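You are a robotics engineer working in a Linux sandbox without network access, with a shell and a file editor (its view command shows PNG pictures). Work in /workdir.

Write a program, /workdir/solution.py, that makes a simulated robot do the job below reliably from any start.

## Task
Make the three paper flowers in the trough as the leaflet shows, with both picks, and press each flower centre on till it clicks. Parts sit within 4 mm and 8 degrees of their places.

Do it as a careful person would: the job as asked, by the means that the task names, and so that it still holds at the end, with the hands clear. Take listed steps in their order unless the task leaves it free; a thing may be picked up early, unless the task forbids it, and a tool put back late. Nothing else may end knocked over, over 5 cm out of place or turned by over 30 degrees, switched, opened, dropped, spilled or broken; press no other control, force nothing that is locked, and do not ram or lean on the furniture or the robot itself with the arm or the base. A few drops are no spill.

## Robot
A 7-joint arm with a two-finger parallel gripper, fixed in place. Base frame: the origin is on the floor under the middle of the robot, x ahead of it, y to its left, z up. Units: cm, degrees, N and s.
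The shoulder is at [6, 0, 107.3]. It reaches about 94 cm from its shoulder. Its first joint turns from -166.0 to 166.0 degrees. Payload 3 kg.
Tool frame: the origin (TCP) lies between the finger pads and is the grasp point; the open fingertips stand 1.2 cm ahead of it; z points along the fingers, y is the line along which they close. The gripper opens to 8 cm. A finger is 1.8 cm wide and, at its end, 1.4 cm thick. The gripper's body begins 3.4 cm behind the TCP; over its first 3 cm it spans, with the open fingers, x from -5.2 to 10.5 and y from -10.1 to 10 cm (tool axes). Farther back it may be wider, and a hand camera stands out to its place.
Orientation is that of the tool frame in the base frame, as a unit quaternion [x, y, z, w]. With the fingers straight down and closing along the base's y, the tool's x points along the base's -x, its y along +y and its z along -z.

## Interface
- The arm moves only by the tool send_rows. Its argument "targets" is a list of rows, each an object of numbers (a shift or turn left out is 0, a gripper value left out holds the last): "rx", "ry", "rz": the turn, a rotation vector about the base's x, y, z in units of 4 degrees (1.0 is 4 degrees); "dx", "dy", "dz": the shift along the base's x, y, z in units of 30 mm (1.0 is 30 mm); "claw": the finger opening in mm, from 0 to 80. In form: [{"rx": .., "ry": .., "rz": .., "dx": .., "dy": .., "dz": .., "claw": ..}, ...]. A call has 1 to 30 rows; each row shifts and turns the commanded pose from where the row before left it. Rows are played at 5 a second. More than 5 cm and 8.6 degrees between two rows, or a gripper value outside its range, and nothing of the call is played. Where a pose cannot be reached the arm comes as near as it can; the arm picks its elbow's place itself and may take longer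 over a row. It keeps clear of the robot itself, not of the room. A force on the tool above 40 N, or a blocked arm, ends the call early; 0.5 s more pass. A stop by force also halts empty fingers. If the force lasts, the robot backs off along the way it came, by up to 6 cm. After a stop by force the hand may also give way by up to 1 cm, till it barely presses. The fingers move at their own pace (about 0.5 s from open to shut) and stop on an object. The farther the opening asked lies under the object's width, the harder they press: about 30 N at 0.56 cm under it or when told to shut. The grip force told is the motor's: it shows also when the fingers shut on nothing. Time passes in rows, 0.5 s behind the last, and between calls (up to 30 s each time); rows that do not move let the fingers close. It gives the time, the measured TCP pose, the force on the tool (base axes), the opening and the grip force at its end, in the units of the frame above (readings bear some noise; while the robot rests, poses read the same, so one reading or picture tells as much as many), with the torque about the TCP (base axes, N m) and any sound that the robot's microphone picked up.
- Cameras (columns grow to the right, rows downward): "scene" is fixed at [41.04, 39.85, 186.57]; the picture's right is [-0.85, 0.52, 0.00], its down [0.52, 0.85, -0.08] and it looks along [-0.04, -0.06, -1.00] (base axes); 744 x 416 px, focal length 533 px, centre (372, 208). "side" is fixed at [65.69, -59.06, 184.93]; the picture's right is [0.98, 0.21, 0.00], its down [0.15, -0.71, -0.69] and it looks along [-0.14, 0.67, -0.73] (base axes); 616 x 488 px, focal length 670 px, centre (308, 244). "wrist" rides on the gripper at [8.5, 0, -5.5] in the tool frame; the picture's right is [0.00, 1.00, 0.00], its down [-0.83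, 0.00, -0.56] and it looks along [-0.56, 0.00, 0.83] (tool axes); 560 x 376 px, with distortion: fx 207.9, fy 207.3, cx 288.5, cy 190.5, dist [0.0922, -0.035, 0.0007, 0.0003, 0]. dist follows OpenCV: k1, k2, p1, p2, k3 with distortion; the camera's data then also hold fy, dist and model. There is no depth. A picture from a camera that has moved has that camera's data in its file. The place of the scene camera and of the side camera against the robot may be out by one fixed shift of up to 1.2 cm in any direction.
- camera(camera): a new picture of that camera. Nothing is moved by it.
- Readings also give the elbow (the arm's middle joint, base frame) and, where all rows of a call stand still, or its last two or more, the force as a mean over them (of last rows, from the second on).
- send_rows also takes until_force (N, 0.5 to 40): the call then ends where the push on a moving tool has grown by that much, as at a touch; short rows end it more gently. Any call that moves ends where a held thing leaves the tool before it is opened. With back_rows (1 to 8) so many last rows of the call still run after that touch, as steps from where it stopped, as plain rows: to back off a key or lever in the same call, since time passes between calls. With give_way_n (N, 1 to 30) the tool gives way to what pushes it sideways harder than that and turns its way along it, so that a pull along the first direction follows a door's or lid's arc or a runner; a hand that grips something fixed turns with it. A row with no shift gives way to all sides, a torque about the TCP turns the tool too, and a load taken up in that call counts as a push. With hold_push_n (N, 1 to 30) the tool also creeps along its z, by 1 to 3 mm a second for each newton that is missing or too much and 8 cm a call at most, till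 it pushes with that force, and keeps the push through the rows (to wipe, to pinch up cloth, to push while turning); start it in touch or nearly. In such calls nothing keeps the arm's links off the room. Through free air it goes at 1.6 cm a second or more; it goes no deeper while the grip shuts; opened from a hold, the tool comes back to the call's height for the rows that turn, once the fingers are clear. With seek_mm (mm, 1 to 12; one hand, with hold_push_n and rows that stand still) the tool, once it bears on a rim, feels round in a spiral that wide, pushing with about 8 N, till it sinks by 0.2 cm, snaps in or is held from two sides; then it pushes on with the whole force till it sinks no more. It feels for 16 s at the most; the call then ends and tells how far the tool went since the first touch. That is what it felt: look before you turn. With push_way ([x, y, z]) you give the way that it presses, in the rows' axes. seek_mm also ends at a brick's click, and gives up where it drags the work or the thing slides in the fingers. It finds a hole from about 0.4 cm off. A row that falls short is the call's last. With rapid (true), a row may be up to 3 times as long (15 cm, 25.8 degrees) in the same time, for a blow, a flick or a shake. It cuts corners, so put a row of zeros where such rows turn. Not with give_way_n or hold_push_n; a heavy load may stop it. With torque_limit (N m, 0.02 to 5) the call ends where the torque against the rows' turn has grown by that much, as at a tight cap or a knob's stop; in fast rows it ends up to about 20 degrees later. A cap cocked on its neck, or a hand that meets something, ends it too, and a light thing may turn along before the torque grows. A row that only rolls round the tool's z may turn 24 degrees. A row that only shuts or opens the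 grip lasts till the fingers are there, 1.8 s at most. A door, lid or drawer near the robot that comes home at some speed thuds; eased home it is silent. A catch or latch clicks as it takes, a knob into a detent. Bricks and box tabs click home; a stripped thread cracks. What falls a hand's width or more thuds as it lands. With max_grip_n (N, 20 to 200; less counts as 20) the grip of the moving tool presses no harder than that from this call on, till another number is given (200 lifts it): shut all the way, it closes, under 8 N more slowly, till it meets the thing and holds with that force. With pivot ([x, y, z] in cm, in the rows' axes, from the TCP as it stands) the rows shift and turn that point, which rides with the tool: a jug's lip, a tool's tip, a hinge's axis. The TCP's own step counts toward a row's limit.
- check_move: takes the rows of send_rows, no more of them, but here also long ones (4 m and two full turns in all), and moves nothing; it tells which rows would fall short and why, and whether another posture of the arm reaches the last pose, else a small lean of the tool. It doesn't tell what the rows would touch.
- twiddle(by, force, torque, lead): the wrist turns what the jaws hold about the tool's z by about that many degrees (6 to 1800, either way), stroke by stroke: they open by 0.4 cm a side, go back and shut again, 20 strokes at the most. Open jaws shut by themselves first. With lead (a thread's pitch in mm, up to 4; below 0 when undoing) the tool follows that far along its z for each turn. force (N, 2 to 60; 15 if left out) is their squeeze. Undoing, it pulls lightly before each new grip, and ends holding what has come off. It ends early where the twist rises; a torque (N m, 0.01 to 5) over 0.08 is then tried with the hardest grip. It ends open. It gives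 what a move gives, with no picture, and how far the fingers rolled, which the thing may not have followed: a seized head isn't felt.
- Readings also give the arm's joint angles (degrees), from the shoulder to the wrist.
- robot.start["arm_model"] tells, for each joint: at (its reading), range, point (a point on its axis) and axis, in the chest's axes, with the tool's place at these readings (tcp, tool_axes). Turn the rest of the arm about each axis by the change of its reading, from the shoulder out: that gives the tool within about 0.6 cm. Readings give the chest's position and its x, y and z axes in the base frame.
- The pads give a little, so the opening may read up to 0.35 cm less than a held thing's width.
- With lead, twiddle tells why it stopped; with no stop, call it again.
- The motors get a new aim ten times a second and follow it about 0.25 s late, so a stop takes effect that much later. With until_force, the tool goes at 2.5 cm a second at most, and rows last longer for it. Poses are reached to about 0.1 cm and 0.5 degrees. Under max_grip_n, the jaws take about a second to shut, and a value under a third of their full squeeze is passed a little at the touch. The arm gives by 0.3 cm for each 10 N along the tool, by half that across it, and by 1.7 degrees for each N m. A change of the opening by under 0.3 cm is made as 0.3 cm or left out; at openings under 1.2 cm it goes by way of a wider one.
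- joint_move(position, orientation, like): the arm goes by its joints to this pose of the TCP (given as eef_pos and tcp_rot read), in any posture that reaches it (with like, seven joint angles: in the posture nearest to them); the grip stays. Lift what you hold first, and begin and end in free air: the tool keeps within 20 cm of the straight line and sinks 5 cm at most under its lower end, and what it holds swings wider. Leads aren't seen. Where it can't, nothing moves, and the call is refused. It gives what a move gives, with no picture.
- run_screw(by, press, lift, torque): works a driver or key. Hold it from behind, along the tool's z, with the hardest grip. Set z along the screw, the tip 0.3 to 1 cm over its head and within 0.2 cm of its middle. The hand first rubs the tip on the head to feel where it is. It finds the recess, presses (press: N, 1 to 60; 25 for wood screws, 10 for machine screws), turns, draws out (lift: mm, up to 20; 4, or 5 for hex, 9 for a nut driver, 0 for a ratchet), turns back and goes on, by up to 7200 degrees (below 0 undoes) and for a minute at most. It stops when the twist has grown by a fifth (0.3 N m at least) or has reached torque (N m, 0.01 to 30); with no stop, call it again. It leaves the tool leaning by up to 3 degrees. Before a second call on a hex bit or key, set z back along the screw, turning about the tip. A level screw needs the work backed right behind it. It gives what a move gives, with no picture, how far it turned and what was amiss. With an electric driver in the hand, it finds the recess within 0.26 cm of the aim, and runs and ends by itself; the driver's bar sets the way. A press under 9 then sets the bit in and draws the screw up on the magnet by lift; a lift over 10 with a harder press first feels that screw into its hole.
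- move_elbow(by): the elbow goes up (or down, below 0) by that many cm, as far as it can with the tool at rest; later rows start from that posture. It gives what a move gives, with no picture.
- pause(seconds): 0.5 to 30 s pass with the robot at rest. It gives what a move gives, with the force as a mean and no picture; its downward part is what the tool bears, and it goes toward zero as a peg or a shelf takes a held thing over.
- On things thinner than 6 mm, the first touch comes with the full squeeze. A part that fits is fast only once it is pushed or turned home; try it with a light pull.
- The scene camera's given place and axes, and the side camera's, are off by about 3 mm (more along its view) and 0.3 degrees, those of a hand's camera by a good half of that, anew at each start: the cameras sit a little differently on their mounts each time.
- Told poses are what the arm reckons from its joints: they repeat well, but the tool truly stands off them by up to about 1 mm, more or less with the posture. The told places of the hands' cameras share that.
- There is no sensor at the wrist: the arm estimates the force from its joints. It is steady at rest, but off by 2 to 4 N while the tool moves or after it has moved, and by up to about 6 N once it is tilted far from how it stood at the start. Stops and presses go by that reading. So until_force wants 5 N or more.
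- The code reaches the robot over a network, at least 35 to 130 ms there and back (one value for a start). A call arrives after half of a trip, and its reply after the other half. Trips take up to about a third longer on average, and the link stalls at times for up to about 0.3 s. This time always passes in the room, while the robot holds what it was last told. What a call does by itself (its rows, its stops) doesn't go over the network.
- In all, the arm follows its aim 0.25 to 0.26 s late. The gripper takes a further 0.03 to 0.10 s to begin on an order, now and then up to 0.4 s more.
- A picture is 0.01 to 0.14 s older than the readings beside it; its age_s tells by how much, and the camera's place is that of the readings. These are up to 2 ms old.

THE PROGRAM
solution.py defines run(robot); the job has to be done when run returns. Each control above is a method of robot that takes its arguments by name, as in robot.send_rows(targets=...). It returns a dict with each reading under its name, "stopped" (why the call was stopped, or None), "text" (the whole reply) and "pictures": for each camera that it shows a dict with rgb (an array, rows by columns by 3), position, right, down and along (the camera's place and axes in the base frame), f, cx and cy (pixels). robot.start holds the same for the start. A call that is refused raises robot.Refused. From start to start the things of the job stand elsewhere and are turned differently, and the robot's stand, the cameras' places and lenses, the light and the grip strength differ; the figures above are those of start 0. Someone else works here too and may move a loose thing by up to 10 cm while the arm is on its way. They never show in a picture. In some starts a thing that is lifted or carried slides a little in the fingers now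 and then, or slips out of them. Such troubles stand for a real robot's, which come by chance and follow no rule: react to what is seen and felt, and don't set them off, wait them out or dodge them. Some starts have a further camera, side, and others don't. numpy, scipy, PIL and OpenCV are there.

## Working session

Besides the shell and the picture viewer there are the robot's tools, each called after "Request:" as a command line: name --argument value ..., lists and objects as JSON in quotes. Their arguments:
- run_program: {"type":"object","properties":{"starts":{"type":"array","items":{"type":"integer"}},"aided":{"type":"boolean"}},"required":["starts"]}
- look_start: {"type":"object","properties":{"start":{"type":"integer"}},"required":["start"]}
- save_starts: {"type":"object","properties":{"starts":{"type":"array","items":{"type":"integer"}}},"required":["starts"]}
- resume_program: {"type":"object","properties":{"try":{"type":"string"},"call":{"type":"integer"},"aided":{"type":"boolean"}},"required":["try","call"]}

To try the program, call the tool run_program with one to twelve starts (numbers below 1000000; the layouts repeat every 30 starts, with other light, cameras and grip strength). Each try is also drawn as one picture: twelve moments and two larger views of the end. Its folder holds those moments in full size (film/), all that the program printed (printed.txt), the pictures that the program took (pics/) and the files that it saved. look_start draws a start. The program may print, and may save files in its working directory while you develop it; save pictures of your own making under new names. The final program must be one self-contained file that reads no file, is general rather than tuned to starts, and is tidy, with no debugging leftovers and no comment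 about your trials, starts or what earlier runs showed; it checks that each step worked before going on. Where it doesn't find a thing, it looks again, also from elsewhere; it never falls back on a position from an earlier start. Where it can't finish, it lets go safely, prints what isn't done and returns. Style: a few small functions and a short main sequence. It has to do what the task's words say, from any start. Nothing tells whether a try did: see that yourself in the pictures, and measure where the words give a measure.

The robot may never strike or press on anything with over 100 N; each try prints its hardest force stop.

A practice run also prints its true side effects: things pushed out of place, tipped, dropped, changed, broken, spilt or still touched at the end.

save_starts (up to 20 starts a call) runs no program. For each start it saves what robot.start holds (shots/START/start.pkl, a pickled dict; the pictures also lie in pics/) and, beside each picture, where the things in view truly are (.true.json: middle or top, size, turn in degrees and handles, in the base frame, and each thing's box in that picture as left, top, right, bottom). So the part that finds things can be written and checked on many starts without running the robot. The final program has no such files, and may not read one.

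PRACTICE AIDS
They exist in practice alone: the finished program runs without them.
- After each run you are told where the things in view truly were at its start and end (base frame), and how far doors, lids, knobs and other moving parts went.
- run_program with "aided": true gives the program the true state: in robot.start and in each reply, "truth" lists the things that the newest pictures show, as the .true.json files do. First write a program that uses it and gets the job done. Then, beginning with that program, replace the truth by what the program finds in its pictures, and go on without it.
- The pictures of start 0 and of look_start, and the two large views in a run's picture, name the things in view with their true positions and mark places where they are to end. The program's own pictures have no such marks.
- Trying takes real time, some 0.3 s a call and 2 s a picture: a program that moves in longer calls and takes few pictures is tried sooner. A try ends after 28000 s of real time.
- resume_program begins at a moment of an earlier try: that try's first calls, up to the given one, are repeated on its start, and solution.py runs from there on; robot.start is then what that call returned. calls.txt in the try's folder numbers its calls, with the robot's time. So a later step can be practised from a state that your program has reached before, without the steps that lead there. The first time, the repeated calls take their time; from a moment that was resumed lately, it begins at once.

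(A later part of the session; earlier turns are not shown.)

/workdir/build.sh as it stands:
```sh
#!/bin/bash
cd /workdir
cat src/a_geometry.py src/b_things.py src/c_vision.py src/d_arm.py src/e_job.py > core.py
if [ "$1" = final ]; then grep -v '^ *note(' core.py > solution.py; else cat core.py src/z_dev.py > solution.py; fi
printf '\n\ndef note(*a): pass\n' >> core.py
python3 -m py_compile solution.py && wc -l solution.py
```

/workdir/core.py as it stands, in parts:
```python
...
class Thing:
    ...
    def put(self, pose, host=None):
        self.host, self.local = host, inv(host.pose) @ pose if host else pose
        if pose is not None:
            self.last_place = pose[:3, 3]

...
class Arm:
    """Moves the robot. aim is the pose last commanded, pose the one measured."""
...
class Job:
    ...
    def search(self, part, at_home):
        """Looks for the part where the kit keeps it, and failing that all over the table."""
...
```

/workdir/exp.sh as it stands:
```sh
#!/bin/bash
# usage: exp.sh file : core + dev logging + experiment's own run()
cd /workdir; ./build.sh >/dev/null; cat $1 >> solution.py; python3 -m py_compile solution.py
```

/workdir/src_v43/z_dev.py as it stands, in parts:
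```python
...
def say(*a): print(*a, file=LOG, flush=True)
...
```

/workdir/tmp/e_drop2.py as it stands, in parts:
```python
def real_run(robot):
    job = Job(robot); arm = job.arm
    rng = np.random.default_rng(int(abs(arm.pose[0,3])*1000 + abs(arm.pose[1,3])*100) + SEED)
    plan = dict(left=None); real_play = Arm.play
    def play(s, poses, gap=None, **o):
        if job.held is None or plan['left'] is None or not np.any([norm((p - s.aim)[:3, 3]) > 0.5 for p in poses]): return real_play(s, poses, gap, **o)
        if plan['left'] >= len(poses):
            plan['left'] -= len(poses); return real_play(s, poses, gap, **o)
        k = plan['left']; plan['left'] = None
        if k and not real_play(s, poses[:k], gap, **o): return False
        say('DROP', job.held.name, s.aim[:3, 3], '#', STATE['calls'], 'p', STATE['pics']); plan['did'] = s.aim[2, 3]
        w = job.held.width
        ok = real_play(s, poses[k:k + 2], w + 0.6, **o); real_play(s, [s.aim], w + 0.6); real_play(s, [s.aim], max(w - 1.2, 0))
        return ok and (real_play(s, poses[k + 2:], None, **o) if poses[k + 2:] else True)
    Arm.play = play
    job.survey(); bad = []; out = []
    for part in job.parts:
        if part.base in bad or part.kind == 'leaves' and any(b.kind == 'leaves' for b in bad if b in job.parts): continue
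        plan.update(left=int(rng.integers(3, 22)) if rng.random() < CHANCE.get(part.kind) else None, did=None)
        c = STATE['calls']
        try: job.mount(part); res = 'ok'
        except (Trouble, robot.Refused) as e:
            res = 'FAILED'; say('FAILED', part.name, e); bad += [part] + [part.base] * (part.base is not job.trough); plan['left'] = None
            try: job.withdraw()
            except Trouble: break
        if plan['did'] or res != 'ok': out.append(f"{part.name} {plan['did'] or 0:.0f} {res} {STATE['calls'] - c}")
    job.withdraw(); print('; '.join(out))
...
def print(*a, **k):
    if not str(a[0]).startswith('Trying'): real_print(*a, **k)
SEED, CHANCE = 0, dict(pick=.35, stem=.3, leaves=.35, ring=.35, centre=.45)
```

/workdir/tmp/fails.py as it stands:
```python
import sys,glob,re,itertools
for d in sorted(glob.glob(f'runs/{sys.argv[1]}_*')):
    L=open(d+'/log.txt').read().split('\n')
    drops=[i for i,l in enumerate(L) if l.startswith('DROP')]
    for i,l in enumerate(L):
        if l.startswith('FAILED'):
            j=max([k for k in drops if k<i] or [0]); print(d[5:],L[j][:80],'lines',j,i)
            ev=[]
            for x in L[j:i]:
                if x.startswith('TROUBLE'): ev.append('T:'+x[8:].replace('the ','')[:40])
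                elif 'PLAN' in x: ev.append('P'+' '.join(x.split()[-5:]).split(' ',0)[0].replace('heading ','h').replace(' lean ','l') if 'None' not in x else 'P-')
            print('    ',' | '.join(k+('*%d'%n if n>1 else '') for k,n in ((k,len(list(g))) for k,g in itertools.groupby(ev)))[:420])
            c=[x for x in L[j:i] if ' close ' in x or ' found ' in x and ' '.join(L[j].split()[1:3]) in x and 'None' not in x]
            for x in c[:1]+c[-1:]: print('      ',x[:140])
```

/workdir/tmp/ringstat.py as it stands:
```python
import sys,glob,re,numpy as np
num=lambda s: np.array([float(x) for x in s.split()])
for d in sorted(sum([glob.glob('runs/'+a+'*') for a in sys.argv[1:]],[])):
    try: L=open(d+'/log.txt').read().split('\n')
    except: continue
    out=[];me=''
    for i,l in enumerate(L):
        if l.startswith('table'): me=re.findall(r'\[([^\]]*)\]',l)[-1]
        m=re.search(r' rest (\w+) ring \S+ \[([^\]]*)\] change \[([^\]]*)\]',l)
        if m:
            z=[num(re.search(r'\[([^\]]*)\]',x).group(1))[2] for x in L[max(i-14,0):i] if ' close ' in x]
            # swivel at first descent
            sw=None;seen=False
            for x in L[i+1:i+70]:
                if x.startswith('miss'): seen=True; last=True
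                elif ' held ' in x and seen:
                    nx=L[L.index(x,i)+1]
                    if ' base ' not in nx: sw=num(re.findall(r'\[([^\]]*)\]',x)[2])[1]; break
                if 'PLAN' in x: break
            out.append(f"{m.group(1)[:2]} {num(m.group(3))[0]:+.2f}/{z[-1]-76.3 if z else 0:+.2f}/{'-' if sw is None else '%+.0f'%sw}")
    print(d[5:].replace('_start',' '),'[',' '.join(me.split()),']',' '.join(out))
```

```bash
cd /workdir && python3 - <<'E'
s=open('tmp/e_drop2.py').read()
s=s.replace("if part.base in bad or part.kind == 'leaves' and any(b.kind == 'leaves' for b in bad if b in job.parts): continue","if part.base in bad: continue")
s=s.replace("bad += [part] + [part.base] * (part.base is not job.trough); plan['left'] = None","""plan['left'] = None
            if part.kind == 'leaves': part.put(part.base.pose @ part.seat, part.base); job.done.append(part)
            else: bad += [part] + [part.base] * (part.base is not job.trough)""")
s=s.replace("SEED, CHANCE = 0, dict(pick=.35, stem=.3, leaves=.35, ring=.35, centre=.45)","SEED, CHANCE = 1, dict(pick=.15, stem=.1, leaves=.7, ring=.45, centre=.2)")
open('tmp/e_drop2.py','w').write(s)
E
./exp.sh tmp/e_drop2.py
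```

```text
(no output)
```

Request:
run_program --starts '[121,129,127,103,108,110,113,105]' --aided true

```text
start 121: the program ran to its end; ended at 700 s after 424 calls; force stops 0; side effects: none; picture: runs/044_start121/film.png
truly, at the start (base frame, cm): flower trough middle [48.9, 38.6, 77.4], turned -129.0 degrees; short stem middle [74.5, 27.7, 79.9], turned -41.0 degrees; leaf pair middle [25.1, 51.4, 76.7], turned -49.0 degrees; large petal ring middle [29.6, 70.3, 76.9], turned -39.0 degrees; small petal ring middle [30.5, 58.0, 76.8], turned -39.0 degrees; long stem middle [79.3, 23.4, 81.4], turned -41.0 degrees; leaf pair middle [18.6, 56.8, 76.7], turned -34.0 degrees; large petal ring middle [23.0, 75.7, 76.9], turned -39.0 degrees; small petal ring middle [23.9, 63.4, 76.8], turned -39.0 degrees; medium stem middle [69.6, 32.0, 80.6], turned -41.0 degrees; leaf pair middle [12.0, 62.1, 76.7], turned -19.0 degrees; large petal ring middle [36.3, 64.9, 76.9], turned -39.0 degrees; small petal ring middle [17.4, 68.7, 76.8], turned -39.0 degrees; heart pick middle [71.1, 18.7, 78.3], turned -41.0 degrees; butterfly pick middle [65.5, 23.6, 78.3], turned -41.0 degrees; flower centre middle [80.3, 14.2, 76.3], turned 88.0 degrees
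truly, at the end (base frame, cm): flower trough middle [48.9, 38.6, 77.4], turned -129.0 degrees; short stem middle [74.5, 27.7, 79.9], turned -41.0 degrees; leaf pair middle [25.1, 51.4, 76.7], turned -49.0 degrees; large petal ring middle [29.6, 70.3, 76.9], turned -39.0 degrees; small petal ring middle [30.5, 58.0, 76.8], turned -39.0 degrees; long stem middle [49.3, 38.3, 83.0], turned -25.0 degrees; leaf pair middle [18.6, 56.8, 76.7], turned -34.0 degrees; large petal ring middle [23.0, 75.7, 76.9], turned -39.0 degrees; small petal ring middle [23.9, 63.4, 76.8], turned -39.0 degrees; medium stem middle [37.2, 36.7, 77.9], turned 44.0 degrees; leaf pair middle [12.0, 62.1, 76.7], turned -19.0 degrees; large petal ring middle [36.3, 64.9, 76.9], turned -39.0 degrees; small petal ring middle [17.4, 68.7, 76.8], turned -39.0 degrees; heart pick middle [49.7, 42.8, 79.9], turned 51.0 degrees; butterfly pick middle [44.9, 37.0, 79.9], turned 51.0 degrees; flower centre middle [80.3, 14.2, 76.3], turned 88.0 degrees

calls 424 pics 97 cpu 38 done 3

start 129: the program ran to its end; ended at 1394 s after 1056 calls; force stops 0; side effects: none; picture: runs/044_start129/film.png
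truly, at the start (base frame, cm): flower trough middle [56.1, 28.0, 77.4], turned 70.0 degrees; short stem middle [82.1, 20.1, 79.9], turned -49.0 degrees; leaf pair middle [28.3, 45.1, 76.7], turned -63.0 degrees; large petal ring middle [37.3, 62.4, 76.9], turned -53.0 degrees; small petal ring middle [35.1, 50.2, 76.8], turned -53.0 degrees; long stem middle [86.3, 15.3, 81.4], turned -49.0 degrees; leaf pair middle [23.2, 51.9, 76.7], turned -48.0 degrees; large petal ring middle [32.2, 69.2, 76.9], turned -53.0 degrees; small petal ring middle [30.1, 57.0, 76.8], turned -53.0 degrees; medium stem middle [77.8, 25.0, 80.6], turned -49.0 degrees; leaf pair middle [18.2, 58.8, 76.7], turned -33.0 degrees; large petal ring middle [42.4, 55.5, 76.9], turned -53.0 degrees; small petal ring middle [25.0, 63.8, 76.8], turned -53.0 degrees; heart pick middle [77.6, 11.6, 78.3], turned -49.0 degrees; butterfly pick middle [72.7, 17.2, 78.3], turned -49.0 degrees; flower centre middle [82.6, 10.1, 76.3], turned -92.0 degrees
truly, at the end (base frame, cm): flower trough middle [56.1, 28.0, 77.4], turned 70.0 degrees; short stem middle [53.0, 21.2, 81.5], turned -20.0 degrees; leaf pair middle [53.0, 21.2, 81.5], turned -89.0 degrees; large petal ring middle [53.0, 21.2, 83.9], turned -50.0 degrees; small petal ring middle [53.0, 21.2, 84.7], turned -48.0 degrees; long stem middle [55.6, 28.2, 83.0], turned -25.0 degrees; leaf pair middle [55.6, 28.3, 81.5], turned -89.0 degrees; large petal ring middle [55.6, 28.3, 86.9], turned -111.0 degrees; small petal ring middle [55.6, 28.3, 87.7], turned -109.0 degrees; medium stem middle [58.1, 35.3, 82.2], turned -4.0 degrees; leaf pair middle [58.1, 35.3, 81.5], turned -89.0 degrees; large petal ring middle [58.1, 35.2, 85.4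], turned -73.0 degrees; small petal ring middle [58.1, 35.3, 86.2], turned -73.0 degrees; heart pick middle [56.8, 23.8, 79.9], turned -110.0 degrees; butterfly pick middle [59.3, 30.9, 79.9], turned 70.0 degrees; flower centre middle [53.0, 21.2, 85.9], turned -42.0 degrees
green leaves 81 ok 65; green leaves 92 ok 92; green leaves 81 ok 77; pink ring 92 ok 85; white ring 82 ok 107; orange ring 91 ok 97
calls 1056 pics 259 cpu 69 done 17

start 127: the program ran to its end; ended at 1610 s after 1290 calls; force stops 0; side effects: none; picture: runs/044_start127/film.png
truly, at the start (base frame, cm): flower trough middle [45.5, 47.0, 77.4], turned -130.0 degrees; short stem middle [68.5, 31.0, 79.9], turned -34.0 degrees; leaf pair middle [21.3, 56.8, 76.7], turned -55.0 degrees; large petal ring middle [27.6, 75.1, 76.9], turned -45.0 degrees; small petal ring middle [27.3, 62.8, 76.8], turned -45.0 degrees; long stem middle [73.9, 27.3, 81.4], turned -34.0 degrees; leaf pair middle [15.3, 62.8, 76.7], turned -40.0 degrees; large petal ring middle [21.6, 81.1, 76.9], turned -45.0 degrees; small petal ring middle [21.3, 68.8, 76.8], turned -45.0 degrees; medium stem middle [63.1, 34.6, 80.6], turned -34.0 degrees; leaf pair middle [9.3, 68.8, 76.7], turned -25.0 degrees; large petal ring middle [33.7, 69.1, 76.9], turned -45.0 degrees; small petal ring middle [15.3, 74.7, 76.8], turned -45.0 degrees; heart pick middle [66.4, 21.5, 78.3], turned -34.0 degrees; butterfly pick middle [60.1, 25.7, 78.3], turned -34.0 degrees; flower centre middle [71.4, 15.3, 76.3], turned -67.0 degrees
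truly, at the end (base frame, cm): flower trough middle [45.5, 47.0, 77.4], turned -130.0 degrees; short stem middle [50.9, 52.3, 81.5], turned -11.0 degrees; leaf pair middle [50.8, 52.3, 81.5], turned -109.0 degrees; large petal ring middle [50.9, 52.3, 83.9], turned -131.0 degrees; small petal ring middle [50.9, 52.3, 84.7], turned -70.0 degrees; long stem middle [46.0, 46.6, 83.0], turned 6.0 degrees; leaf pair middle [20.3, 60.5, 76.2], turned -44.0 degrees; large petal ring middle [46.0, 46.6, 86.9], turned -21.0 degrees; small petal ring middle [46.1, 46.6, 87.7], turned -85.0 degrees; medium stem middle [41.1, 40.9, 82.2], turned 6.0 degrees; leaf pair middle [18.6, 60.5, 75.9], turned -57.0 degrees; large petal ring middle [41.1, 40.8, 85.4], turned -129.0 degrees; small petal ring middle [41.2, 40.9, 86.2], turned -58.0 degrees; heart pick middle [46.5, 51.2, 79.9], turned 50.0 degrees; butterfly pick middle [41.6, 45.4, 79.9], turned 49.0 degrees; flower centre middle [50.9, 52.3, 85.9], turned -29.0 degrees
green leaves 80 FAILED 211; green leaves 81 FAILED 208; yellow ring 81 ok 176; orange ring 83 ok 77
calls 1290 pics 329 cpu 71 done 17

start 103: the program ran to its end; ended at 1565 s after 1274 calls; force stops 3, the hardest at 40 N; side effects: flowers inner broken; picture: runs/044_start103/film.png
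truly, at the start (base frame, cm): flower trough middle [48.9, 39.6, 77.4], turned 8.0 degrees; short stem middle [77.9, 24.0, 79.9], turned -50.0 degrees; leaf pair middle [31.0, 46.6, 76.7], turned -50.0 degrees; large petal ring middle [35.7, 65.5, 76.9], turned -40.0 degrees; small petal ring middle [36.5, 53.2, 76.8], turned -40.0 degrees; long stem middle [82.1, 19.0, 81.4], turned -50.0 degrees; leaf pair middle [24.5, 52.1, 76.7], turned -35.0 degrees; large petal ring middle [29.2, 70.9, 76.9], turned -40.0 degrees; small petal ring middle [29.9, 58.6, 76.8], turned -40.0 degrees; medium stem middle [73.8, 29.0, 80.6], turned -50.0 degrees; leaf pair middle [18.0, 57.5, 76.7], turned -20.0 degrees; large petal ring middle [42.3, 60.0, 76.9], turned -40.0 degrees; small petal ring middle [23.5, 64.0, 76.8], turned -40.0 degrees; heart pick middle [73.2, 15.5, 78.3], turned -50.0 degrees; butterfly pick middle [68.4, 21.3, 78.3], turned -50.0 degrees; flower centre middle [72.0, 0.8, 76.3], turned 175.0 degrees
truly, at the end (base frame, cm): flower trough middle [48.9, 39.6, 77.4], turned 8.0 degrees; short stem middle [41.4, 39.1, 81.5], turned 35.0 degrees; leaf pair middle [41.4, 39.2, 81.5], turned -152.0 degrees; large petal ring middle [41.4, 39.2, 83.9], turned 8.0 degrees; small petal ring middle [41.4, 39.2, 84.7], turned -173.0 degrees; long stem middle [48.8, 40.2, 83.0], turned 9.0 degrees; leaf pair middle [26.0, 52.8, 75.9], turned -58.0 degrees; large petal ring middle [48.8, 40.3, 86.9], turned -98.0 degrees; small petal ring middle [48.8, 40.2, 87.7], turned -35.0 degrees; medium stem middle [56.3, 41.3, 82.2], turned -50.0 degrees; leaf pair middle [18.0, 57.8, 76.7], turned -20.0 degrees; large petal ring middle [56.2, 41.3, 85.4], turned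 -135.0 degrees; small petal ring middle [56.3, 41.3, 86.2], turned -135.0 degrees; heart pick middle [45.5, 37.1, 79.9], turned 8.0 degrees; butterfly pick middle [52.9, 38.2, 79.9], turned 9.0 degrees; flower centre middle [41.4, 39.1, 85.9], turned -137.0 degrees
green leaves 86 ok 118; green leaves 81 FAILED 196; green leaves 0 FAILED 160; white ring 81 ok 95; orange ring 81 ok 88; purple ring 91 ok 78; yellow centre 83 ok 97
calls 1274 pics 323 cpu 85 done 17

start 108: the program ran to its end; ended at 2880 s after 1967 calls; force stops 2, the hardest at 47 N; side effects: none; picture: runs/044_start108/film.png
truly, at the start (base frame, cm): flower trough middle [46.8, 42.1, 77.4], turned -124.0 degrees; short stem middle [78.0, 30.3, 79.9], turned -43.0 degrees; leaf pair middle [26.8, 59.4, 76.7], turned -55.0 degrees; large petal ring middle [33.1, 77.8, 76.9], turned -45.0 degrees; small petal ring middle [32.8, 65.4, 76.8], turned -45.0 degrees; long stem middle [82.7, 25.9, 81.4], turned -43.0 degrees; leaf pair middle [20.8, 65.4, 76.7], turned -40.0 degrees; large petal ring middle [27.1, 83.8, 76.9], turned -45.0 degrees; small petal ring middle [26.8, 71.4, 76.8], turned -45.0 degrees; medium stem middle [73.2, 34.8, 80.6], turned -43.0 degrees; leaf pair middle [14.8, 71.4, 76.7], turned -25.0 degrees; large petal ring middle [39.2, 71.7, 76.9], turned -45.0 degrees; small petal ring middle [20.8, 77.4, 76.8], turned -45.0 degrees; heart pick middle [74.3, 21.4, 78.3], turned -43.0 degrees; butterfly pick middle [68.9, 26.5, 78.3], turned -43.0 degrees; flower centre middle [63.9, 11.9, 76.3], turned 104.0 degrees
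truly, at the end (base frame, cm): 
teal pick 86 FAILED 240; green leaves 92 ok 124; green leaves 81 ok 71; green leaves 81 FAILED 198; pink ring 92 FAILED 623; orange ring 93 ok 258
calls 1967 pics 569 cpu 179 done 13

start 110: the program ran to its end; ended at 1884 s after 1373 calls; force stops 1, the hardest at 40 N; side effects: none; picture: runs/044_start110/film.png
truly, at the start (base frame, cm): flower trough middle [50.7, 39.9, 77.4], turned 55.0 degrees; short stem middle [80.7, 19.1, 79.9], turned -45.0 degrees; leaf pair middle [31.4, 44.3, 76.7], turned -56.0 degrees; large petal ring middle [38.0, 62.6, 76.9], turned -46.0 degrees; small petal ring middle [37.5, 50.3, 76.8], turned -46.0 degrees; long stem middle [85.3, 14.5, 81.4], turned -45.0 degrees; leaf pair middle [25.5, 50.4, 76.7], turned -41.0 degrees; large petal ring middle [32.0, 68.7, 76.9], turned -46.0 degrees; small petal ring middle [31.6, 56.3, 76.8], turned -46.0 degrees; medium stem middle [76.1, 23.7, 80.6], turned -45.0 degrees; leaf pair middle [19.5, 56.5, 76.7], turned -26.0 degrees; large petal ring middle [44.0, 56.5, 76.9], turned -46.0 degrees; small petal ring middle [25.7, 62.4, 76.8], turned -46.0 degrees; heart pick middle [76.8, 10.3, 78.3], turned -45.0 degrees; butterfly pick middle [71.5, 15.6, 78.3], turned -45.0 degrees; flower centre middle [85.3, 4.9, 76.3], turned -157.0 degrees
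truly, at the end (base frame, cm): flower trough middle [50.7, 39.9, 77.4], turned 55.0 degrees; short stem middle [45.9, 34.0, 81.5], turned -55.0 degrees; leaf pair middle [45.8, 34.0, 81.5], turned -105.0 degrees; large petal ring middle [45.9, 34.1, 83.9], turned 56.0 degrees; small petal ring middle [45.9, 34.1, 84.7], turned -65.0 degrees; long stem middle [50.2, 40.2, 83.0], turned 11.0 degrees; leaf pair middle [50.2, 40.2, 81.5], turned -105.0 degrees; large petal ring middle [50.2, 40.2, 86.9], turned -89.0 degrees; small petal ring middle [50.2, 40.3, 87.7], turned -34.0 degrees; medium stem middle [54.5, 46.3, 82.2], turned -18.0 degrees; leaf pair middle [54.5, 46.4, 81.5], turned -106.0 degrees; large petal ring middle [54.4, 46.3, 85.4], turned -161.0 degrees; small petal ring middle [54.6, 46.3, 86.2], turned -88.0 degrees; heart pick middle [50.1, 35.6, 79.9], turned 55.0 degrees; butterfly pick middle [54.5, 41.8, 79.9], turned 55.0 degrees; flower centre middle [45.9, 34.0, 85.9], turned -29.0 degrees
green leaves 92 ok 149; green leaves 92 ok 220; green leaves 81 ok 141; pink ring 83 ok 96; blue ring 81 ok 81; orange ring 92 ok 102; brown centre 92 ok 83
calls 1373 pics 295 cpu 194 done 17

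start 113: the program ran to its end; ended at 2414 s after 1482 calls; force stops 0; side effects: none; picture: runs/044_start113/film.png
truly, at the start (base frame, cm): flower trough middle [55.7, 35.9, 77.4], turned 149.0 degrees; short stem middle [82.4, 20.0, 79.9], turned -43.0 degrees; leaf pair middle [30.8, 45.4, 76.7], turned -52.0 degrees; large petal ring middle [36.2, 64.1, 76.9], turned -42.0 degrees; small petal ring middle [36.5, 51.7, 76.8], turned -42.0 degrees; long stem middle [87.2, 15.6, 81.4], turned -43.0 degrees; leaf pair middle [24.5, 51.1, 76.7], turned -37.0 degrees; large petal ring middle [29.8, 69.8, 76.9], turned -42.0 degrees; small petal ring middle [30.2, 57.4, 76.8], turned -42.0 degrees; medium stem middle [77.7, 24.4, 80.6], turned -43.0 degrees; leaf pair middle [18.1, 56.7, 76.7], turned -22.0 degrees; large petal ring middle [42.6, 58.3, 76.9], turned -42.0 degrees; small petal ring middle [23.9, 63.0, 76.8], turned -42.0 degrees; heart pick middle [78.9, 11.0, 78.3], turned -43.0 degrees; butterfly pick middle [73.4, 16.0, 78.3], turned -43.0 degrees; flower centre middle [74.1, 9.0, 76.3], turned 23.0 degrees
truly, at the end (base frame, cm): flower trough middle [55.7, 35.9, 77.4], turned 149.0 degrees; short stem middle [61.8, 31.5, 81.5], turned -60.0 degrees; leaf pair middle [61.8, 31.5, 81.5], turned -11.0 degrees; large petal ring middle [61.8, 31.5, 83.9], turned -151.0 degrees; small petal ring middle [61.8, 31.6, 84.7], turned -30.0 degrees; long stem middle [55.4, 35.4, 83.0], turned -4.0 degrees; leaf pair middle [55.4, 35.4, 81.5], turned 168.0 degrees; large petal ring middle [55.4, 35.3, 86.9], turned -66.0 degrees; small petal ring middle [51.9, 37.4, 86.1], turned -77.0 degrees; medium stem middle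 [49.1, 39.1, 82.3], turned -16.0 degrees; leaf pair middle [49.0, 39.2, 81.6], turned 170.0 degrees; large petal ring middle [49.3, 39.1, 85.4], turned 6.0 degrees; small petal ring middle [49.2, 39.0, 86.2], turned -66.0 degrees; heart pick middle [59.9, 35.7, 79.9], turned -31.0 degrees; butterfly pick middle [53.5, 39.5, 79.9], turned -31.0 degrees; flower centre middle [61.8, 31.5, 85.9], turned 36.0 degrees
green leaves 90 ok 91; green leaves 81 ok 68; green leaves 81 ok 66; pink ring 92 ok 76; blue ring 92 ok 86; orange ring 93 FAILED 713
calls 1482 pics 499 cpu 168 done 15

start 105: the program ran to its end; ended at 1563 s after 1191 calls; force stops 0; side effects: none; picture: runs/044_start105/film.png
truly, at the start (base frame, cm): flower trough middle [53.4, 32.9, 77.4], turned 163.0 degrees; short stem middle [80.7, 19.2, 79.9], turned -45.0 degrees; leaf pair middle [34.7, 42.9, 76.7], turned -55.0 degrees; large petal ring middle [40.9, 61.3, 76.9], turned -45.0 degrees; small petal ring middle [40.6, 49.0, 76.8], turned -45.0 degrees; long stem middle [85.3, 14.6, 81.4], turned -45.0 degrees; leaf pair middle [28.6, 48.9, 76.7], turned -40.0 degrees; large petal ring middle [34.8, 67.3, 76.9], turned -45.0 degrees; small petal ring middle [34.6, 54.9, 76.8], turned -45.0 degrees; medium stem middle [76.1, 23.8, 80.6], turned -45.0 degrees; leaf pair middle [22.5, 54.8, 76.7], turned -25.0 degrees; large petal ring middle [47.0, 55.3, 76.9], turned -45.0 degrees; small petal ring middle [28.6, 60.8, 76.8], turned -45.0 degrees; heart pick middle [76.8, 10.3, 78.3], turned -45.0 degrees; butterfly pick middle [71.5, 15.6, 78.3], turned -45.0 degrees; flower centre middle [67.5, 0.1, 76.3], turned 3.0 degrees
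truly, at the end (base frame, cm): flower trough middle [53.4, 32.9, 77.4], turned 163.0 degrees; short stem middle [60.4, 30.2, 81.5], turned -92.0 degrees; leaf pair middle [60.4, 30.2, 81.5], turned 3.0 degrees; large petal ring middle [60.4, 30.2, 83.9], turned -138.0 degrees; small petal ring middle [60.4, 30.2, 84.7], turned 163.0 degrees; long stem middle [53.2, 32.3, 83.0], turned -2.0 degrees; leaf pair middle [53.2, 32.4, 81.5], turned -177.0 degrees; large petal ring middle [53.2, 32.4, 86.9], turned -88.0 degrees; small petal ring middle [53.2, 32.4, 87.7], turned -107.0 degrees; medium stem middle [46.0, 34.5, 82.2], turned 15.0 degrees; leaf pair middle [46.1, 34.5, 81.5], turned -177.0 degrees; large petal ring middle [46.2, 34.5, 85.4], turned 19.0 degrees; small petal ring middle [46.1, 34.5, 86.2], turned -52.0 degrees; heart pick middle [57.6, 33.7, 79.9], turned -17.0 degrees; butterfly pick middle [50.4, 35.9, 79.9], turned -17.0 degrees; flower centre middle [60.4, 30.2, 85.9], turned 0.0 degrees
green leaves 81 ok 190; green leaves 81 ok 71; blue ring 81 ok 86; orange ring 91 ok 88
calls 1191 pics 276 cpu 134 done 17
```

```bash
cd /workdir && python3 tmp/fails.py 044 | cut -c1-330; grep -n crack runs/044_start103/log.txt | cut -c1-200; grep -c "did not go on" runs/044_*/log.txt; python3 tmp/ringstat.py 044 | cut -c1-200
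```

```text
044_start103 DROP green leaves [24.7  51.9  80.87] # 337 p 85 lines 427 609
     T:green leaves is not in hand | P1.21 h122l0 | T:hand met something | P1.22 h122l0 | T:hand met something | P2.51 h122l0 | T:hand met something | P2.49 h122l0 | T:hand met something | P1.28 h122l0 | T:hand met something | P2.68 h122l0 | T:hand met something | P1.37 h122l0 | T:hand met something | P2.71 h122l0 | T:hand met s
        p89 found green leaves 0.68 [25.94 52.4  75.39] yaw 122.6 tilt 1.5 | err [-0.05 -0.11 -0.03] yaw 0.6 true tilt 0
        p135 close green leaves 0.88 [25.96 52.66 75.45] yaw 121.9 tilt 0.8 | err [-0.04 -0.04  0.03] yaw -0.1 true tilt 0
044_start103 DROP green leaves [24.7  51.9  80.87] # 337 p 85 lines 427 776
     T:green leaves is not in hand | P1.21 h122l0 | T:hand met something | P1.22 h122l0 | T:hand met something | P2.51 h122l0 | T:hand met something | P2.49 h122l0 | T:hand met something | P1.28 h122l0 | T:hand met something | P2.68 h122l0 | T:hand met something | P1.37 h122l0 | T:hand met something | P2.71 h122l0 | T:hand met s
        p89 found green leaves 0.68 [25.94 52.4  75.39] yaw 122.6 tilt 1.5 | err [-0.05 -0.11 -0.03] yaw 0.6 true tilt 0
        p171 close green leaves 0.90 [25.97 52.81 75.44] yaw 122.3 tilt 0.8 | err [-0.02  0.    0.02] yaw 0.3 true tilt 0
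044_start108 DROP teal pick [49.94 36.39 86.36] # 54 p 15 lines 68 388
     T:teal pick is not in hand | P-*7 | P0.50 h118l0 | P0.51 h118l0 | P0.50 h118l0*4 | P0.49 h118l0*2 | P-*7 | P21.20 h67l12*2 | P22.91 h67l12 | P-*12 | P0.73 h163l0*2 | P0.72 h163l0*3 | P0.73 h163l0 | P0.72 h163l0 | P0.71 h163l0 | P-*22 | P0.73 h163l0*2 | P0.72 h163l0*3 | P0.73 h163l0 | P0.72 h163l0 | P0.71 h163l0 | P-*7 | P19
        p19 found teal pick 0.08 [50.14 36.12 75.42] yaw -145.9 tilt 90.1 
        p57 close teal pick 0.35 [50.07 36.88 81.08] yaw 70.9 tilt 179.5 
044_start108 DROP green leaves [15.08 70.94 80.88] # 600 p 130 lines 756 1076
     T:green leaves is not in hand | P-*7 | P1.99 h169l0*2 | P1.08 h169l0 | P1.62 h169l0 | P1.98 h169l0 | P-*11 | P2.84 h172l0 | P1.73 h172l0 | P1.10 h172l0 | P1.25 h172l0 | P1.66 h172l0 | P1.18 h172l0 | P1.64 h172l0 | P-*7 | P8.89 h171l0 | P2.60 h171l0 | P1.47 h171l0 | P- | P2.02 h171l0 | P2.00 h171l0 | P1.44 h171l0 | P-*10 | P
        p134 found green leaves 0.17 [15.09 69.62 75.64] yaw 173.5 tilt 4.7 | err [ 0.15 -0.08 -0.08] yaw 4.5 true tilt 85
        p164 close green leaves 0.95 [15.46 67.9  76.52] yaw -8.6 tilt 177.6 | err [ 0.06 -0.08  0.14] yaw 0.4 true tilt 180
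044_start108 DROP pink ring [45.43 49.69 92.19] # 812 p 168 lines 1102 1561
     T:pink ring is not in hand | T:pink ring was not found*8
044_start113 DROP orange ring [51.49 37.56 93.1 ] # 637 p 157 lines 772 1344
     T:orange ring is not in hand | T:orange ring was not found*2 | P-*6 | T:no room to take orange ring | P-*6 | T:no room to take orange ring | T:orange ring was not found*4
        p161 found orange ring 0.01 [18.61 42.33 79.03] yaw -25.6 tilt 8.0 
        p463 close orange ring 0.44 [87.69 13.49 75.11] yaw 29.7 tilt 34.8 
044_start121 DROP light brown stem [40.46 34.66 98.49] # 121 p 33 lines 160 492
     T:light brown stem is not in hand | P-*15 | T:a pose is out of reach | P-*30 | T:a pose is out of reach | P-*30 | T:a pose is out of reach
        p37 found light brown stem 0.10 [60.1  26.06 75.87] yaw -0.8 tilt 16.2 
        p97 close light brown stem 0.56 [91.41 -1.39 75.  ] yaw 135.7 tilt 91.9 
044_start127 DROP green leaves [15.35 62.8  79.65] # 271 p 64 lines 327 593
     T:green leaves is not in hand | P0.19 h140l0 | T:green leaves is not in hand | T:green leaves did not go in*7
        p68 found green leaves 0.68 [15.43 62.8  76.08] yaw 140.6 tilt 1.4 | err [ 0.14  0.09 -0.14] yaw 0.6 true tilt 0
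        p72 close green leaves 0.95 [15.41 62.81 76.3 ] yaw 140.0 tilt 0.4 | err [0.11 0.11 0.08] yaw 0.0 true tilt 0
044_start127 DROP green leaves [19.18 60.23 81.18] # 486 p 119 lines 626 900
     T:green leaves is not in its place | P0.95 h128l0 | T:green leaves is not in hand*2 | T:green leaves did not go in*6
        p129 found green leaves 0.10 [57.27 53.19 75.05] yaw 54.4 tilt 1.4 
        p139 close green leaves 0.95 [19.01 60.47 75.5 ] yaw 128.1 tilt 0.4 | err [0.02 0.07 0.08] yaw 0.1 true tilt 0
968:    #808 t987 n4 [36.48 53.49 81.35] h170 e[-0.02  0.01 -0.  ] F[-0.6, 0.3, 1.8] gap 3.78 0.0 heard: crack stops so far: 3, the hardest at 40 N
runs/044_start103/log.txt:1
runs/044_start105/log.txt:0
runs/044_start108/log.txt:0
runs/044_start110/log.txt:0
runs/044_start113/log.txt:0
runs/044_start121/log.txt:0
runs/044_start127/log.txt:0
runs/044_start129/log.txt:0
044 103 [ -0.06 -0. 0.09 ] pi +0.03/-0.05/+0 ye -0.02/-0.02/-0 bl +0.04/-0.03/-0 wh +0.13/+0.00/- wh +0.05/+0.00/-3 or +0.05/-0.03/- or +0.03/-0.04/+16 pu +0.07/-0.02/- pu +0.14/-0.78/+0
044 105 [ -0.23 0.01 -0.1 ] pi -0.05/-0.03/- pi -0.10/+0.00/-0 ye +0.01/-0.03/-0 bl -0.02/-0.05/- bl -0.06/-0.14/+0 wh +0.03/-0.04/+0 or -0.05/-0.05/- or +0.03/-0.74/-1 pu +0.05/-0.04/-0
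044 108 [ -0.1 0.15 -0.22 ] pi +0.13/+0.01/- ye +0.14/+0.02/+0 bl +0.08/-0.03/+0 or +0.12/-0.03/- or +0.09/-1.31/+0 pu +0.10/-0.01/+0
044 110 [ -0.23 -0.05 0.34 ] pi +0.06/-0.04/- pi +0.15/-1.31/+0 ye +0.09/-0.02/-1 bl +0.06/-0.03/- bl +0.07/-0.57/+0 wh +0.06/-0.03/+0 or +0.11/-0.59/- or +0.09/-0.83/+1 pu +0.08/-0.04/+1
044 113 [ -0.09 0.08 0.02 ] pi +0.01/-0.01/- pi +0.09/-1.31/-0 ye +0.04/-0.01/+0 bl +0.05/-0.03/- bl +0.09/-1.30/+0 wh +0.08/+0.02/+0 or +0.06/-0.03/- pu +0.07/-0.02/-1
044 121 [ -0.37 0.12 0.17 ] 
044 127 [ -0.03 -0.13 -0.14 ] pi +0.05/+0.02/-1 ye -0.09/+0.00/- ye +0.11/-0.57/- ye +0.04/-0.57/- ye +0.02/-0.65/-0 bl +0.12/+0.01/- bl +0.11/+0.00/-0 wh +0.08/-0.02/-3 or +0.05/-0.04/- or +0.11/-1.3
044 129 [ -0.02 0.04 -0.32 ] pi +0.09/-0.01/- pi +0.07/-1.32/+0 ye +0.11/+0.01/-0 bl +0.13/+0.00/+0 wh +0.05/-0.01/- wh +0.14/-0.79/-2 or +0.06/+0.00/- or +0.13/-1.32/+0 pu +0.03/-0.03/+1
```

```bash
cd /workdir && sed -n '327,385p' runs/044_start127/log.txt | cut -c1-175 | grep -vE '^    #.*gap [0-9.]+ [0-9.]+$' | head -36; echo; sed -n '945,975p' runs/044_start103/log.txt | cut -c1-175
```

```text
DROP green leaves [15.35 62.8  79.65] # 271 p 64
 p65 held green leaves 0.00 [-0.01  0.    0.96] change [-0. -0.  0.] [-0. -0. -0.] 
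TROUBLE the green leaves is not in the hand
 p66 held green leaves 0.00 [-0.01  0.    0.96] change [-0.  0.  0.] [ 0. -0.  0.] 
 p68 found green leaves 0.68 [15.43 62.8  76.08] yaw 140.6 tilt 1.4 | err [ 0.14  0.09 -0.14] yaw 0.6 true tilt 0
 p70 close green leaves 0.97 [15.41 62.79 76.28] yaw 140.4 tilt 1.0 | err [0.12 0.09 0.05] yaw 0.4 true tilt 0
#294 PLAN green leaves 0.19 heading 140 lean 0
 p71 close green leaves 0.95 [15.4  62.87 76.28] yaw 140.7 tilt 1.1 | err [0.1  0.16 0.05] yaw 0.7 true tilt 0
 p72 close green leaves 0.95 [15.41 62.81 76.3 ] yaw 140.0 tilt 0.4 | err [0.11 0.11 0.08] yaw 0.0 true tilt 0
 p73 rest green leaves 0.94 [0.05 0.01 0.92] change [0.09 0.01 0.  ] | err [ 0.15  0.02 -0.02] yaw 0.2 true tilt 0
 p74 held green leaves 0.51 [ 0.11 -0.01  0.77] change [ 0.11 -0.01 -0.15] [-0.73 16.46  0.6 ] | err [0.   0.05 0.28] yaw -13.9 true tilt 1
 p74 base trough 0.98 [45.49 46.91 75.02] yaw -130.5 tilt 0.0 | err [-0.01 -0.09  0.03] yaw -0.5 true tilt 0
 p74 stem dark green stem 0.93 [45.95 46.52 77.12] yaw -130.5 tilt 0.9 | err [ 0.01 -0.01  0.02] yaw -0.0 true tilt 0
 p75 held green leaves 0.33 [ 0.11 -0.01  0.76] change [-0.    0.   -0.01] [-0.05 -0.32 -0.42] | err [ 0.   -0.06  0.31] yaw -14.2 true tilt 17
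TROUBLE the green leaves is not in the hand
 p76 held green leaves 0.53 [ 0.11 -0.    1.02] change [-0.    0.01  0.25] [-0.17  6.4  -1.  ] | err [0.05 0.07 0.05] yaw -13.7 true tilt 17
 p77 held green leaves 0.62 [0.18 0.   0.62] change [ 0.07  0.   -0.4 ] [-0.05  8.75  0.16] | err [ 0.02 -0.03  0.35] yaw -14.9 true tilt 24
 p77 base trough 0.99 [45.52 46.89 75.04] yaw -130.7 tilt 0.1 | err [ 0.03 -0.11  0.05] yaw -0.7 true tilt 0
 p77 stem dark green stem 0.91 [45.98 46.5  77.14] yaw -130.7 tilt 0.3 | err [-0.02 -0.07  0.04] yaw -0.0 true tilt 0

    #791 t965 n1 [56.32 41.25 91.63] h27 e[-0.04 -0.02 -0.07] F[-0.5, 0.6, 2.1] gap 7.85 0.1 stops so far: 3, the hardest at 40 N
    #792 t966 n3 [54.69 39.96 92.99] h40 e[ 0.04 -0.01 -0.01] F[-1.6, 0.8, 0.8] gap 7.85 0.0 stops so far: 3, the hardest at 40 N
 p204 base trough 0.95 [48.81 39.56 75.04] yaw 8.3 tilt 0.0 | err [-0.09 -0.04  0.06] yaw 0.3 true tilt 0
 p204 stem light brown stem 0.00 [56.14 41.23 77.14] yaw 8.3 tilt 0.0 | err [-0.16 -0.07  0.09] yaw -0.0 true tilt 0
 p204 check blue ring 1.00 [56.19 41.22 84.91] yaw 8.4 tilt 3.2 | err [ 0.01 -0.05  0.09] yaw -0.6 true tilt 3
sits blue ring -0.13 0.1
    #794 t969 n11 [28.59 55.33 98.  ] h68 e[-0.03  0.02 -0.  ] F[-0.8, -1.0, 1.6] gap 7.85 0.1 stops so far: 3, the hardest at 40 N
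 p205 found white ring 0.91 [36.4  53.38 76.3 ] yaw 19.8 tilt 0.0 | err [-0.1  -0.12  0.03] yaw -0.2 true tilt 0
 p205 found orange ring 0.90 [29.94 58.83 76.3 ] yaw 5.3 tilt 0.0 | err [-0.06 -0.07  0.03] yaw 0.3 true tilt 0
 p205 found purple ring 0.77 [23.43 64.27 76.3 ] yaw 31.0 tilt 0.0 | err [-0.   -0.09  0.02] yaw -1.0 true tilt 0
#795 PLAN white ring 2.31 heading 170 lean 0
    #796 t976 n21 [37.67 60.24 91.66] h170 e[ 0.02 -0.02 -0.04] F[-0.7, 0.1, 3.0] gap 4.75 0.0 stops so far: 3, the hardest at 40 N
    #797 t977 n4 [37.67 60.34 82.  ] h170 e[ 0.02  0.08 -0.  ] F[-0.1, 0.2, 2.6] gap 4.75 0.1 stops so far: 3, the hardest at 40 N
 p206 close white ring 1.00 [36.47 53.48 76.3 ] yaw 19.9 tilt 0.6 | err [-0.02 -0.02  0.03] yaw -0.1 true tilt 0
    #799 t978 n3 [36.43 53.39 82.01] h170 e[0.03 0.01 0.01] F[1.0, 0.8, 1.8] gap 4.75 0.0 stops so far: 3, the hardest at 40 N
    #800 t979 n1 [36.4  53.38 82.  ] h170 e[ 0.  0. -0.] F[0.7, 1.1, 2.6] gap 4.75 0.1 stops so far: 3, the hardest at 40 N
 p207 close white ring 1.00 [36.49 53.47 76.3 ] yaw 19.6 tilt 0.5 | err [-0.   -0.03  0.02] yaw -0.4 true tilt 0
    #802 t980 n1 [36.5  53.53 80.04] h170 e[0.   0.05 0.04] F[0.1, 0.2, 1.2] gap 4.75 0.0 stops so far: 3, the hardest at 40 N
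    #803 t981 n3 [36.5  53.49 77.96] h170 e[ 0.    0.01 -0.04] F[1.3, -0.7, 3.1] gap 4.75 0.0 stops so far: 3, the hardest at 40 N
    #804 t984 n9 [36.53 53.5  77.98] h170 e[ 0.03  0.02 -0.02] F[0.7, -1.1, 2.4] gap 4.75 0.1 stops so far: 3, the hardest at 40 N
    #805 t984 n1 [36.53 53.51 77.99] h170 e[ 0.03  0.03 -0.01] F[0.6, -1.1, 2.4] gap 3.6 21.2 stops so far: 3, the hardest at 40 N
    #806 t986 n1 [36.52 53.5  77.98] h170 e[ 0.02  0.02 -0.02] F[0.4, -1.2, 2.4] gap 3.82 1.4 stops so far: 3, the hardest at 40 N
 p208 rest white ring 0.73 [ 0.12 -0.    1.68] change [ 0.13 -0.    0.  ] | err [ 0.13 -0.02  0.02] yaw -0.1 true tilt 0
    #808 t987 n4 [36.48 53.49 81.35] h170 e[-0.02  0.01 -0.  ] F[-0.6, 0.3, 1.8] gap 3.78 0.0 heard: crack stops so far: 3, the hardest at 40 N
DROP white ring [36.5  53.48 81.35] # 808 p 208
    #809 t988 n1 [36.47 53.5  81.62] h170 e[-0.03  0.02 -0.08] F[-1.0, 0.5, 1.6] gap 4.57 0.1 stops so far: 3, the hardest at 40 N
    #810 t989 n1 [36.48 53.5  81.62] h170 e[-0.02  0.02 -0.08] F[-1.1, 0.5, 1.6] gap 4.57 0.1 stops so far: 3, the hardest at 40 N
    #811 t990 n1 [36.48 53.5  81.62] h170 e[-0.02  0.02 -0.08] F[-1.0, 0.6, 1.4] gap 2.77 0.1 stops so far: 3, the hardest at 40 N
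    #812 t992 n5 [37.31 51.24 81.66] h149 e[ 0.05  0.02 -0.04] F[-0.3, 1.1, 0.2] gap 2.77 0.0 stops so far: 3, the hardest at 40 N
    #813 t993 n4 [37.24 51.23 92.13] h149 e[-0.02  0.01 -0.05] F[-0.9, 0.1, 1.9] gap 2.77 0.0 stops so far: 3, the hardest at 40 N
    #814 t998 n23 [45.05 34.34 92.12] h38 e[ 0.03 -0.03 -0.06] F[-1.5, 1.5, 0.6] gap 2.77 0.1 stops so far: 3, the hardest at 40 N
```

```bash
cd /workdir && python3 - <<'E'
import glob,re,numpy as np
rows=[]
for d in sorted(glob.glob('runs/0[34]*')):
    try: L=open(d+'/log.txt').read().split('\n')
    except: continue
    for i,l in enumerate(L):
        m=re.search(r' rest (\w+) ring',l)
        if m:
            seq=[]
            for x in L[i-1:max(i-60,0):-1]:
                g=re.search(r' n(\d+) .*gap ([\d.]+) ([\d.]+)',x)
                if not g or g.group(1)!='1': break
                seq.append((float(g.group(2)),float(g.group(3))))
            seq=seq[::-1]; rows.append((d[5:],m.group(1),seq,any('crack' in x for x in L[i-8:i+4])))
print(len(rows))
for c in 'pink yellow blue white orange purple'.split():
    R=[r for r in rows if r[1]==c and r[2]]; f=np.array([max(s[1] for s in r[2]) for r in R]); n=np.array([len(r[2]) for r in R])
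    g=np.array([r[2][0][0] for r in R])
    print(c,len(R),'maxF pct',np.percentile(f,[10,50,75,90,97,100]).round(1),'calls',np.percentile(n,[50,90,100]),'first gap',np.percentile(g,[0,5,25,50,75,95,100]).round(2))
for r in rows:
    if r[2] and (max(s[1] for s in r[2])>7 or r[3]): print(r[0],r[1],r[2][-3:],'CRACK'*r[3])
E
python3 - <<'E'
import cv2,numpy as np,glob
fs=['044_start127/d074_held','044_start127/d075_held','044_start127/d077_held']
ims=[cv2.imread(glob.glob(f'/workdir/runs/{n}*')[0])[300:650,380:780] for n in fs]
cv2.imwrite('/workdir/tmp/v.png',np.hstack(ims))
E
```

```text
382
pink 64 maxF pct [ 0.9  1.8  2.5  2.8  5.7 28.2] calls [ 2.  5. 35.] first gap [5.27 5.29 5.33 5.35 5.49 5.62 5.73]
yellow 68 maxF pct [ 0.8  1.2  1.4  2.2  4.5 12. ] calls [ 2.  5. 11.] first gap [5.3  5.31 5.44 5.52 5.56 5.62 5.66]
blue 65 maxF pct [ 0.7  1.1  1.8  2.7  5.1 14.3] calls [ 2.  5. 29.] first gap [4.67 5.13 5.18 5.31 5.36 5.47 5.59]
white 61 maxF pct [ 0.9  1.6  3.2  5.2 19.  28.7] calls [ 2.  5. 17.] first gap [3.49 3.77 3.88 3.94 3.98 4.11 4.18]
orange 66 maxF pct [0.8 1.5 2.2 3.9 4.5 5.2] calls [ 2.  5. 17.] first gap [3.77 3.81 3.91 3.94 3.96 4.09 4.11]
purple 58 maxF pct [0.8 1.2 1.5 3.3 4.4 5.1] calls [ 2.  5. 11.] first gap [3.33 3.69 3.8  3.82 3.83 3.93 3.98]
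034_start21 white [(3.6, 28.7), (3.62, 3.3)] 
038_start64 pink [(5.27, 28.2), (5.27, 0.2)] 
038_start84 blue [(4.67, 12.2), (5.1, 0.1)] CRACK
042_start110 blue [(4.8, 14.3), (5.34, 0.1)] 
043_start126 white [(3.49, 18.5), (3.91, 0.1)] 
044_start103 white [(3.6, 21.2), (3.82, 1.4)] CRACK
044_start105 pink [(5.28, 18.4), (5.04, 15.8)] 
044_start127 yellow [(6.11, 0.0), (4.9, 12.0), (5.5, 0.1)] 
```

View /workdir/tmp/v.png

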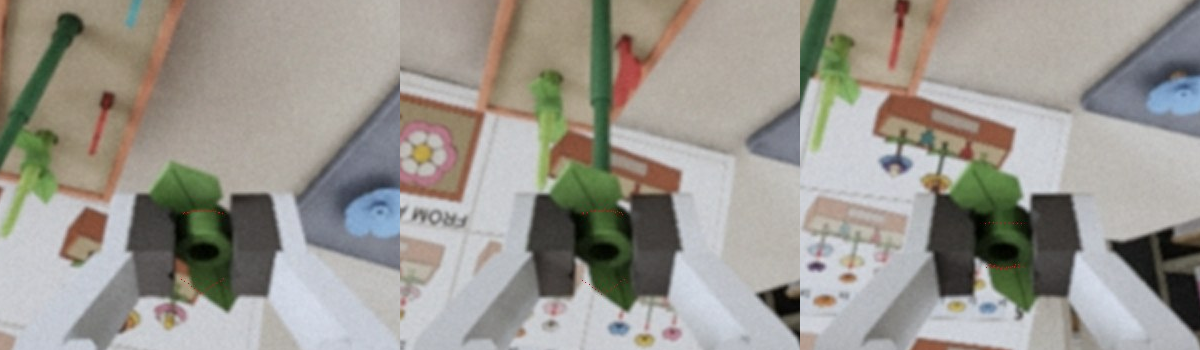

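```bash
cd /workdir && cat > tmp/e_jaw.py <<'E'

def real_run(robot):
    arm = Arm(robot); rng = np.random.default_rng(0); Z = dict(dx=0)
    def g(v, n=1, **k):
        r = robot.send_rows(targets=[dict(claw=float(10 * v))] + [Z] * (n - 1), **k); return r['finger_gap']
    for name, force, up in ('f20 .86', 20, .86), ('f20 .35', 20, .35), ('f200 .86', 200, .86), ('f200 .35', 200, .35):
        out = []
        for k in range(22):
            a = g(3.94 + up, max_grip_n=force); b = g(3.94, max_grip_n=force); c = g(3.94, max_grip_n=force); out.append((a - 3.94 - up, b - 3.94, c - b))
        out = np.array(out) * 100
        say(name); [say('  ', *['%+3.0f' % v for v in row]) for row in out.T]
E
./exp.sh tmp/e_jaw.py
```

```text
(no output)
```

Request:
run_program --starts '[103]' --aided true

```text
start 103: the program crashed; ended at 248 s after 264 calls; force stops 0; side effects: none; picture: runs/045_start103/film.png
truly, at the start (base frame, cm): flower trough middle [48.9, 39.6, 77.4], turned 8.0 degrees; short stem middle [77.9, 24.0, 79.9], turned -50.0 degrees; leaf pair middle [31.0, 46.6, 76.7], turned -50.0 degrees; large petal ring middle [35.7, 65.5, 76.9], turned -40.0 degrees; small petal ring middle [36.5, 53.2, 76.8], turned -40.0 degrees; long stem middle [82.1, 19.0, 81.4], turned -50.0 degrees; leaf pair middle [24.5, 52.1, 76.7], turned -35.0 degrees; large petal ring middle [29.2, 70.9, 76.9], turned -40.0 degrees; small petal ring middle [29.9, 58.6, 76.8], turned -40.0 degrees; medium stem middle [73.8, 29.0, 80.6], turned -50.0 degrees; leaf pair middle [18.0, 57.5, 76.7], turned -20.0 degrees; large petal ring middle [42.3, 60.0, 76.9], turned -40.0 degrees; small petal ring middle [23.5, 64.0, 76.8], turned -40.0 degrees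; heart pick middle [73.2, 15.5, 78.3], turned -50.0 degrees; butterfly pick middle [68.4, 21.3, 78.3], turned -50.0 degrees; flower centre middle [72.0, 0.8, 76.3], turned 175.0 degrees
truly, at the end (base frame, cm): flower trough middle [48.9, 39.6, 77.4], turned 8.0 degrees; short stem middle [77.9, 24.0, 79.9], turned -50.0 degrees; leaf pair middle [31.0, 46.6, 76.7], turned -50.0 degrees; large petal ring middle [35.7, 65.5, 76.9], turned -40.0 degrees; small petal ring middle [36.5, 53.2, 76.8], turned -40.0 degrees; long stem middle [82.1, 19.0, 81.4], turned -50.0 degrees; leaf pair middle [24.5, 52.1, 76.7], turned -35.0 degrees; large petal ring middle [29.2, 70.9, 76.9], turned -40.0 degrees; small petal ring middle [29.9, 58.6, 76.8], turned -40.0 degrees; medium stem middle [73.8, 29.0, 80.6], turned -50.0 degrees; leaf pair middle [18.0, 57.5, 76.7], turned -20.0 degrees; large petal ring middle [42.3, 60.0, 76.9], turned -40.0 degrees; small petal ring middle [23.5, 64.0, 76.8], turned -40.0 degrees; heart pick middle [73.2, 15.5, 78.3], turned -50.0 degrees; butterfly pick middle [68.4, 21.3, 78.3], turned -50.0 degrees; flower centre middle [72.0, 0.8, 76.3], turned 175.0 degrees
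Traceback (most recent call last):
  File "solution.py", line 1431, in run
    print('calls', STATE['calls'], 'pics', STATE['pics'], 'cpu', round(time.process_time() - t), 'done', len(STATE['job'].done))
                                                                                                             ^^^^^^^^^^^^^^^^^
AttributeError: 'NoneType' object has no attribute 'done'
```

```bash
cd /workdir && cat runs/045_start103/log.txt; ls tmp/e_*.py | tr '\n' ' '
```

```text
f20 .86
   +20  -1  -1  -1  -1  -1  +2  +2  +2  +2  -5  -5  -5  -5  -5  -1  -1  -1  -1  -1  -1  -1
    +6  +6  +6  -5  -5  -2  -2  -2  -2  +2  +2  +2  +2  +2  +6  +6  -5  -5  -5  -5  -5  -5
    +0  +0  +0  +0  +0  +0  +0  +0  +0  +0  +0  +0  +0  +0  +0  +0  +0  +0  +0  +0  +0  +0
f20 .35
    -1  -1  -1  -1  -1  -1  -1  -1  -1  -1  -1  -1  -1  -1  -1  -1  -1  -1  -1  -1  -1  -1
    -5  -5  -5  -5  -5  -5  -5  -5  -5  -5  -5  -5  -5  -5  -5  -5  -5  -5  -5  -5  -5  -5
    +0  +0  +0  +0  +0  +0  +0  +0  +0  +0  +0  +0  +0  +0  +0  +0  +0  +0  +0  +0  +0  +0
f200 .86
    -1  -1  -1  -1  -1  -1  -1  -1  -1  -1  -1  -1  -1  -1  -1  -1  -1  -1  -1  -1  -1  -1
    -5  -5  -5  -5  -5  -5  -5  -5  -5  -5  -5  -5  -5  -5  -5  -5  -5  -5  -5  -5  -5  -5
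    +0  +0  +0  +0  +0  +0  +0  +0  +0  +0  +0  +0  +0  +0  +0  +0  +0  +0  +0  +0  +0  +0
f200 .35
    -1  -1  -1  -1  -1  -1  -1  -1  -1  -1  -1  -1  -1  -1  -1  -1  -1  -1  -1  -1  -1  -1
    -5  -5  -5  -5  -5  -5  -5  -5  -5  -5  -5  -5  -5  -5  -5  -5  -5  -5  -5  -5  -5  -5
    +0  +0  +0  +0  +0  +0  +0  +0  +0  +0  +0  +0  +0  +0  +0  +0  +0  +0  +0  +0  +0  +0
tmp/e_drift.py tmp/e_drop.py tmp/e_drop2.py tmp/e_from.py tmp/e_hub.py tmp/e_jaw.py tmp/e_leaf.py tmp/e_pinch.py tmp/e_rim.py tmp/e_x.py 
```

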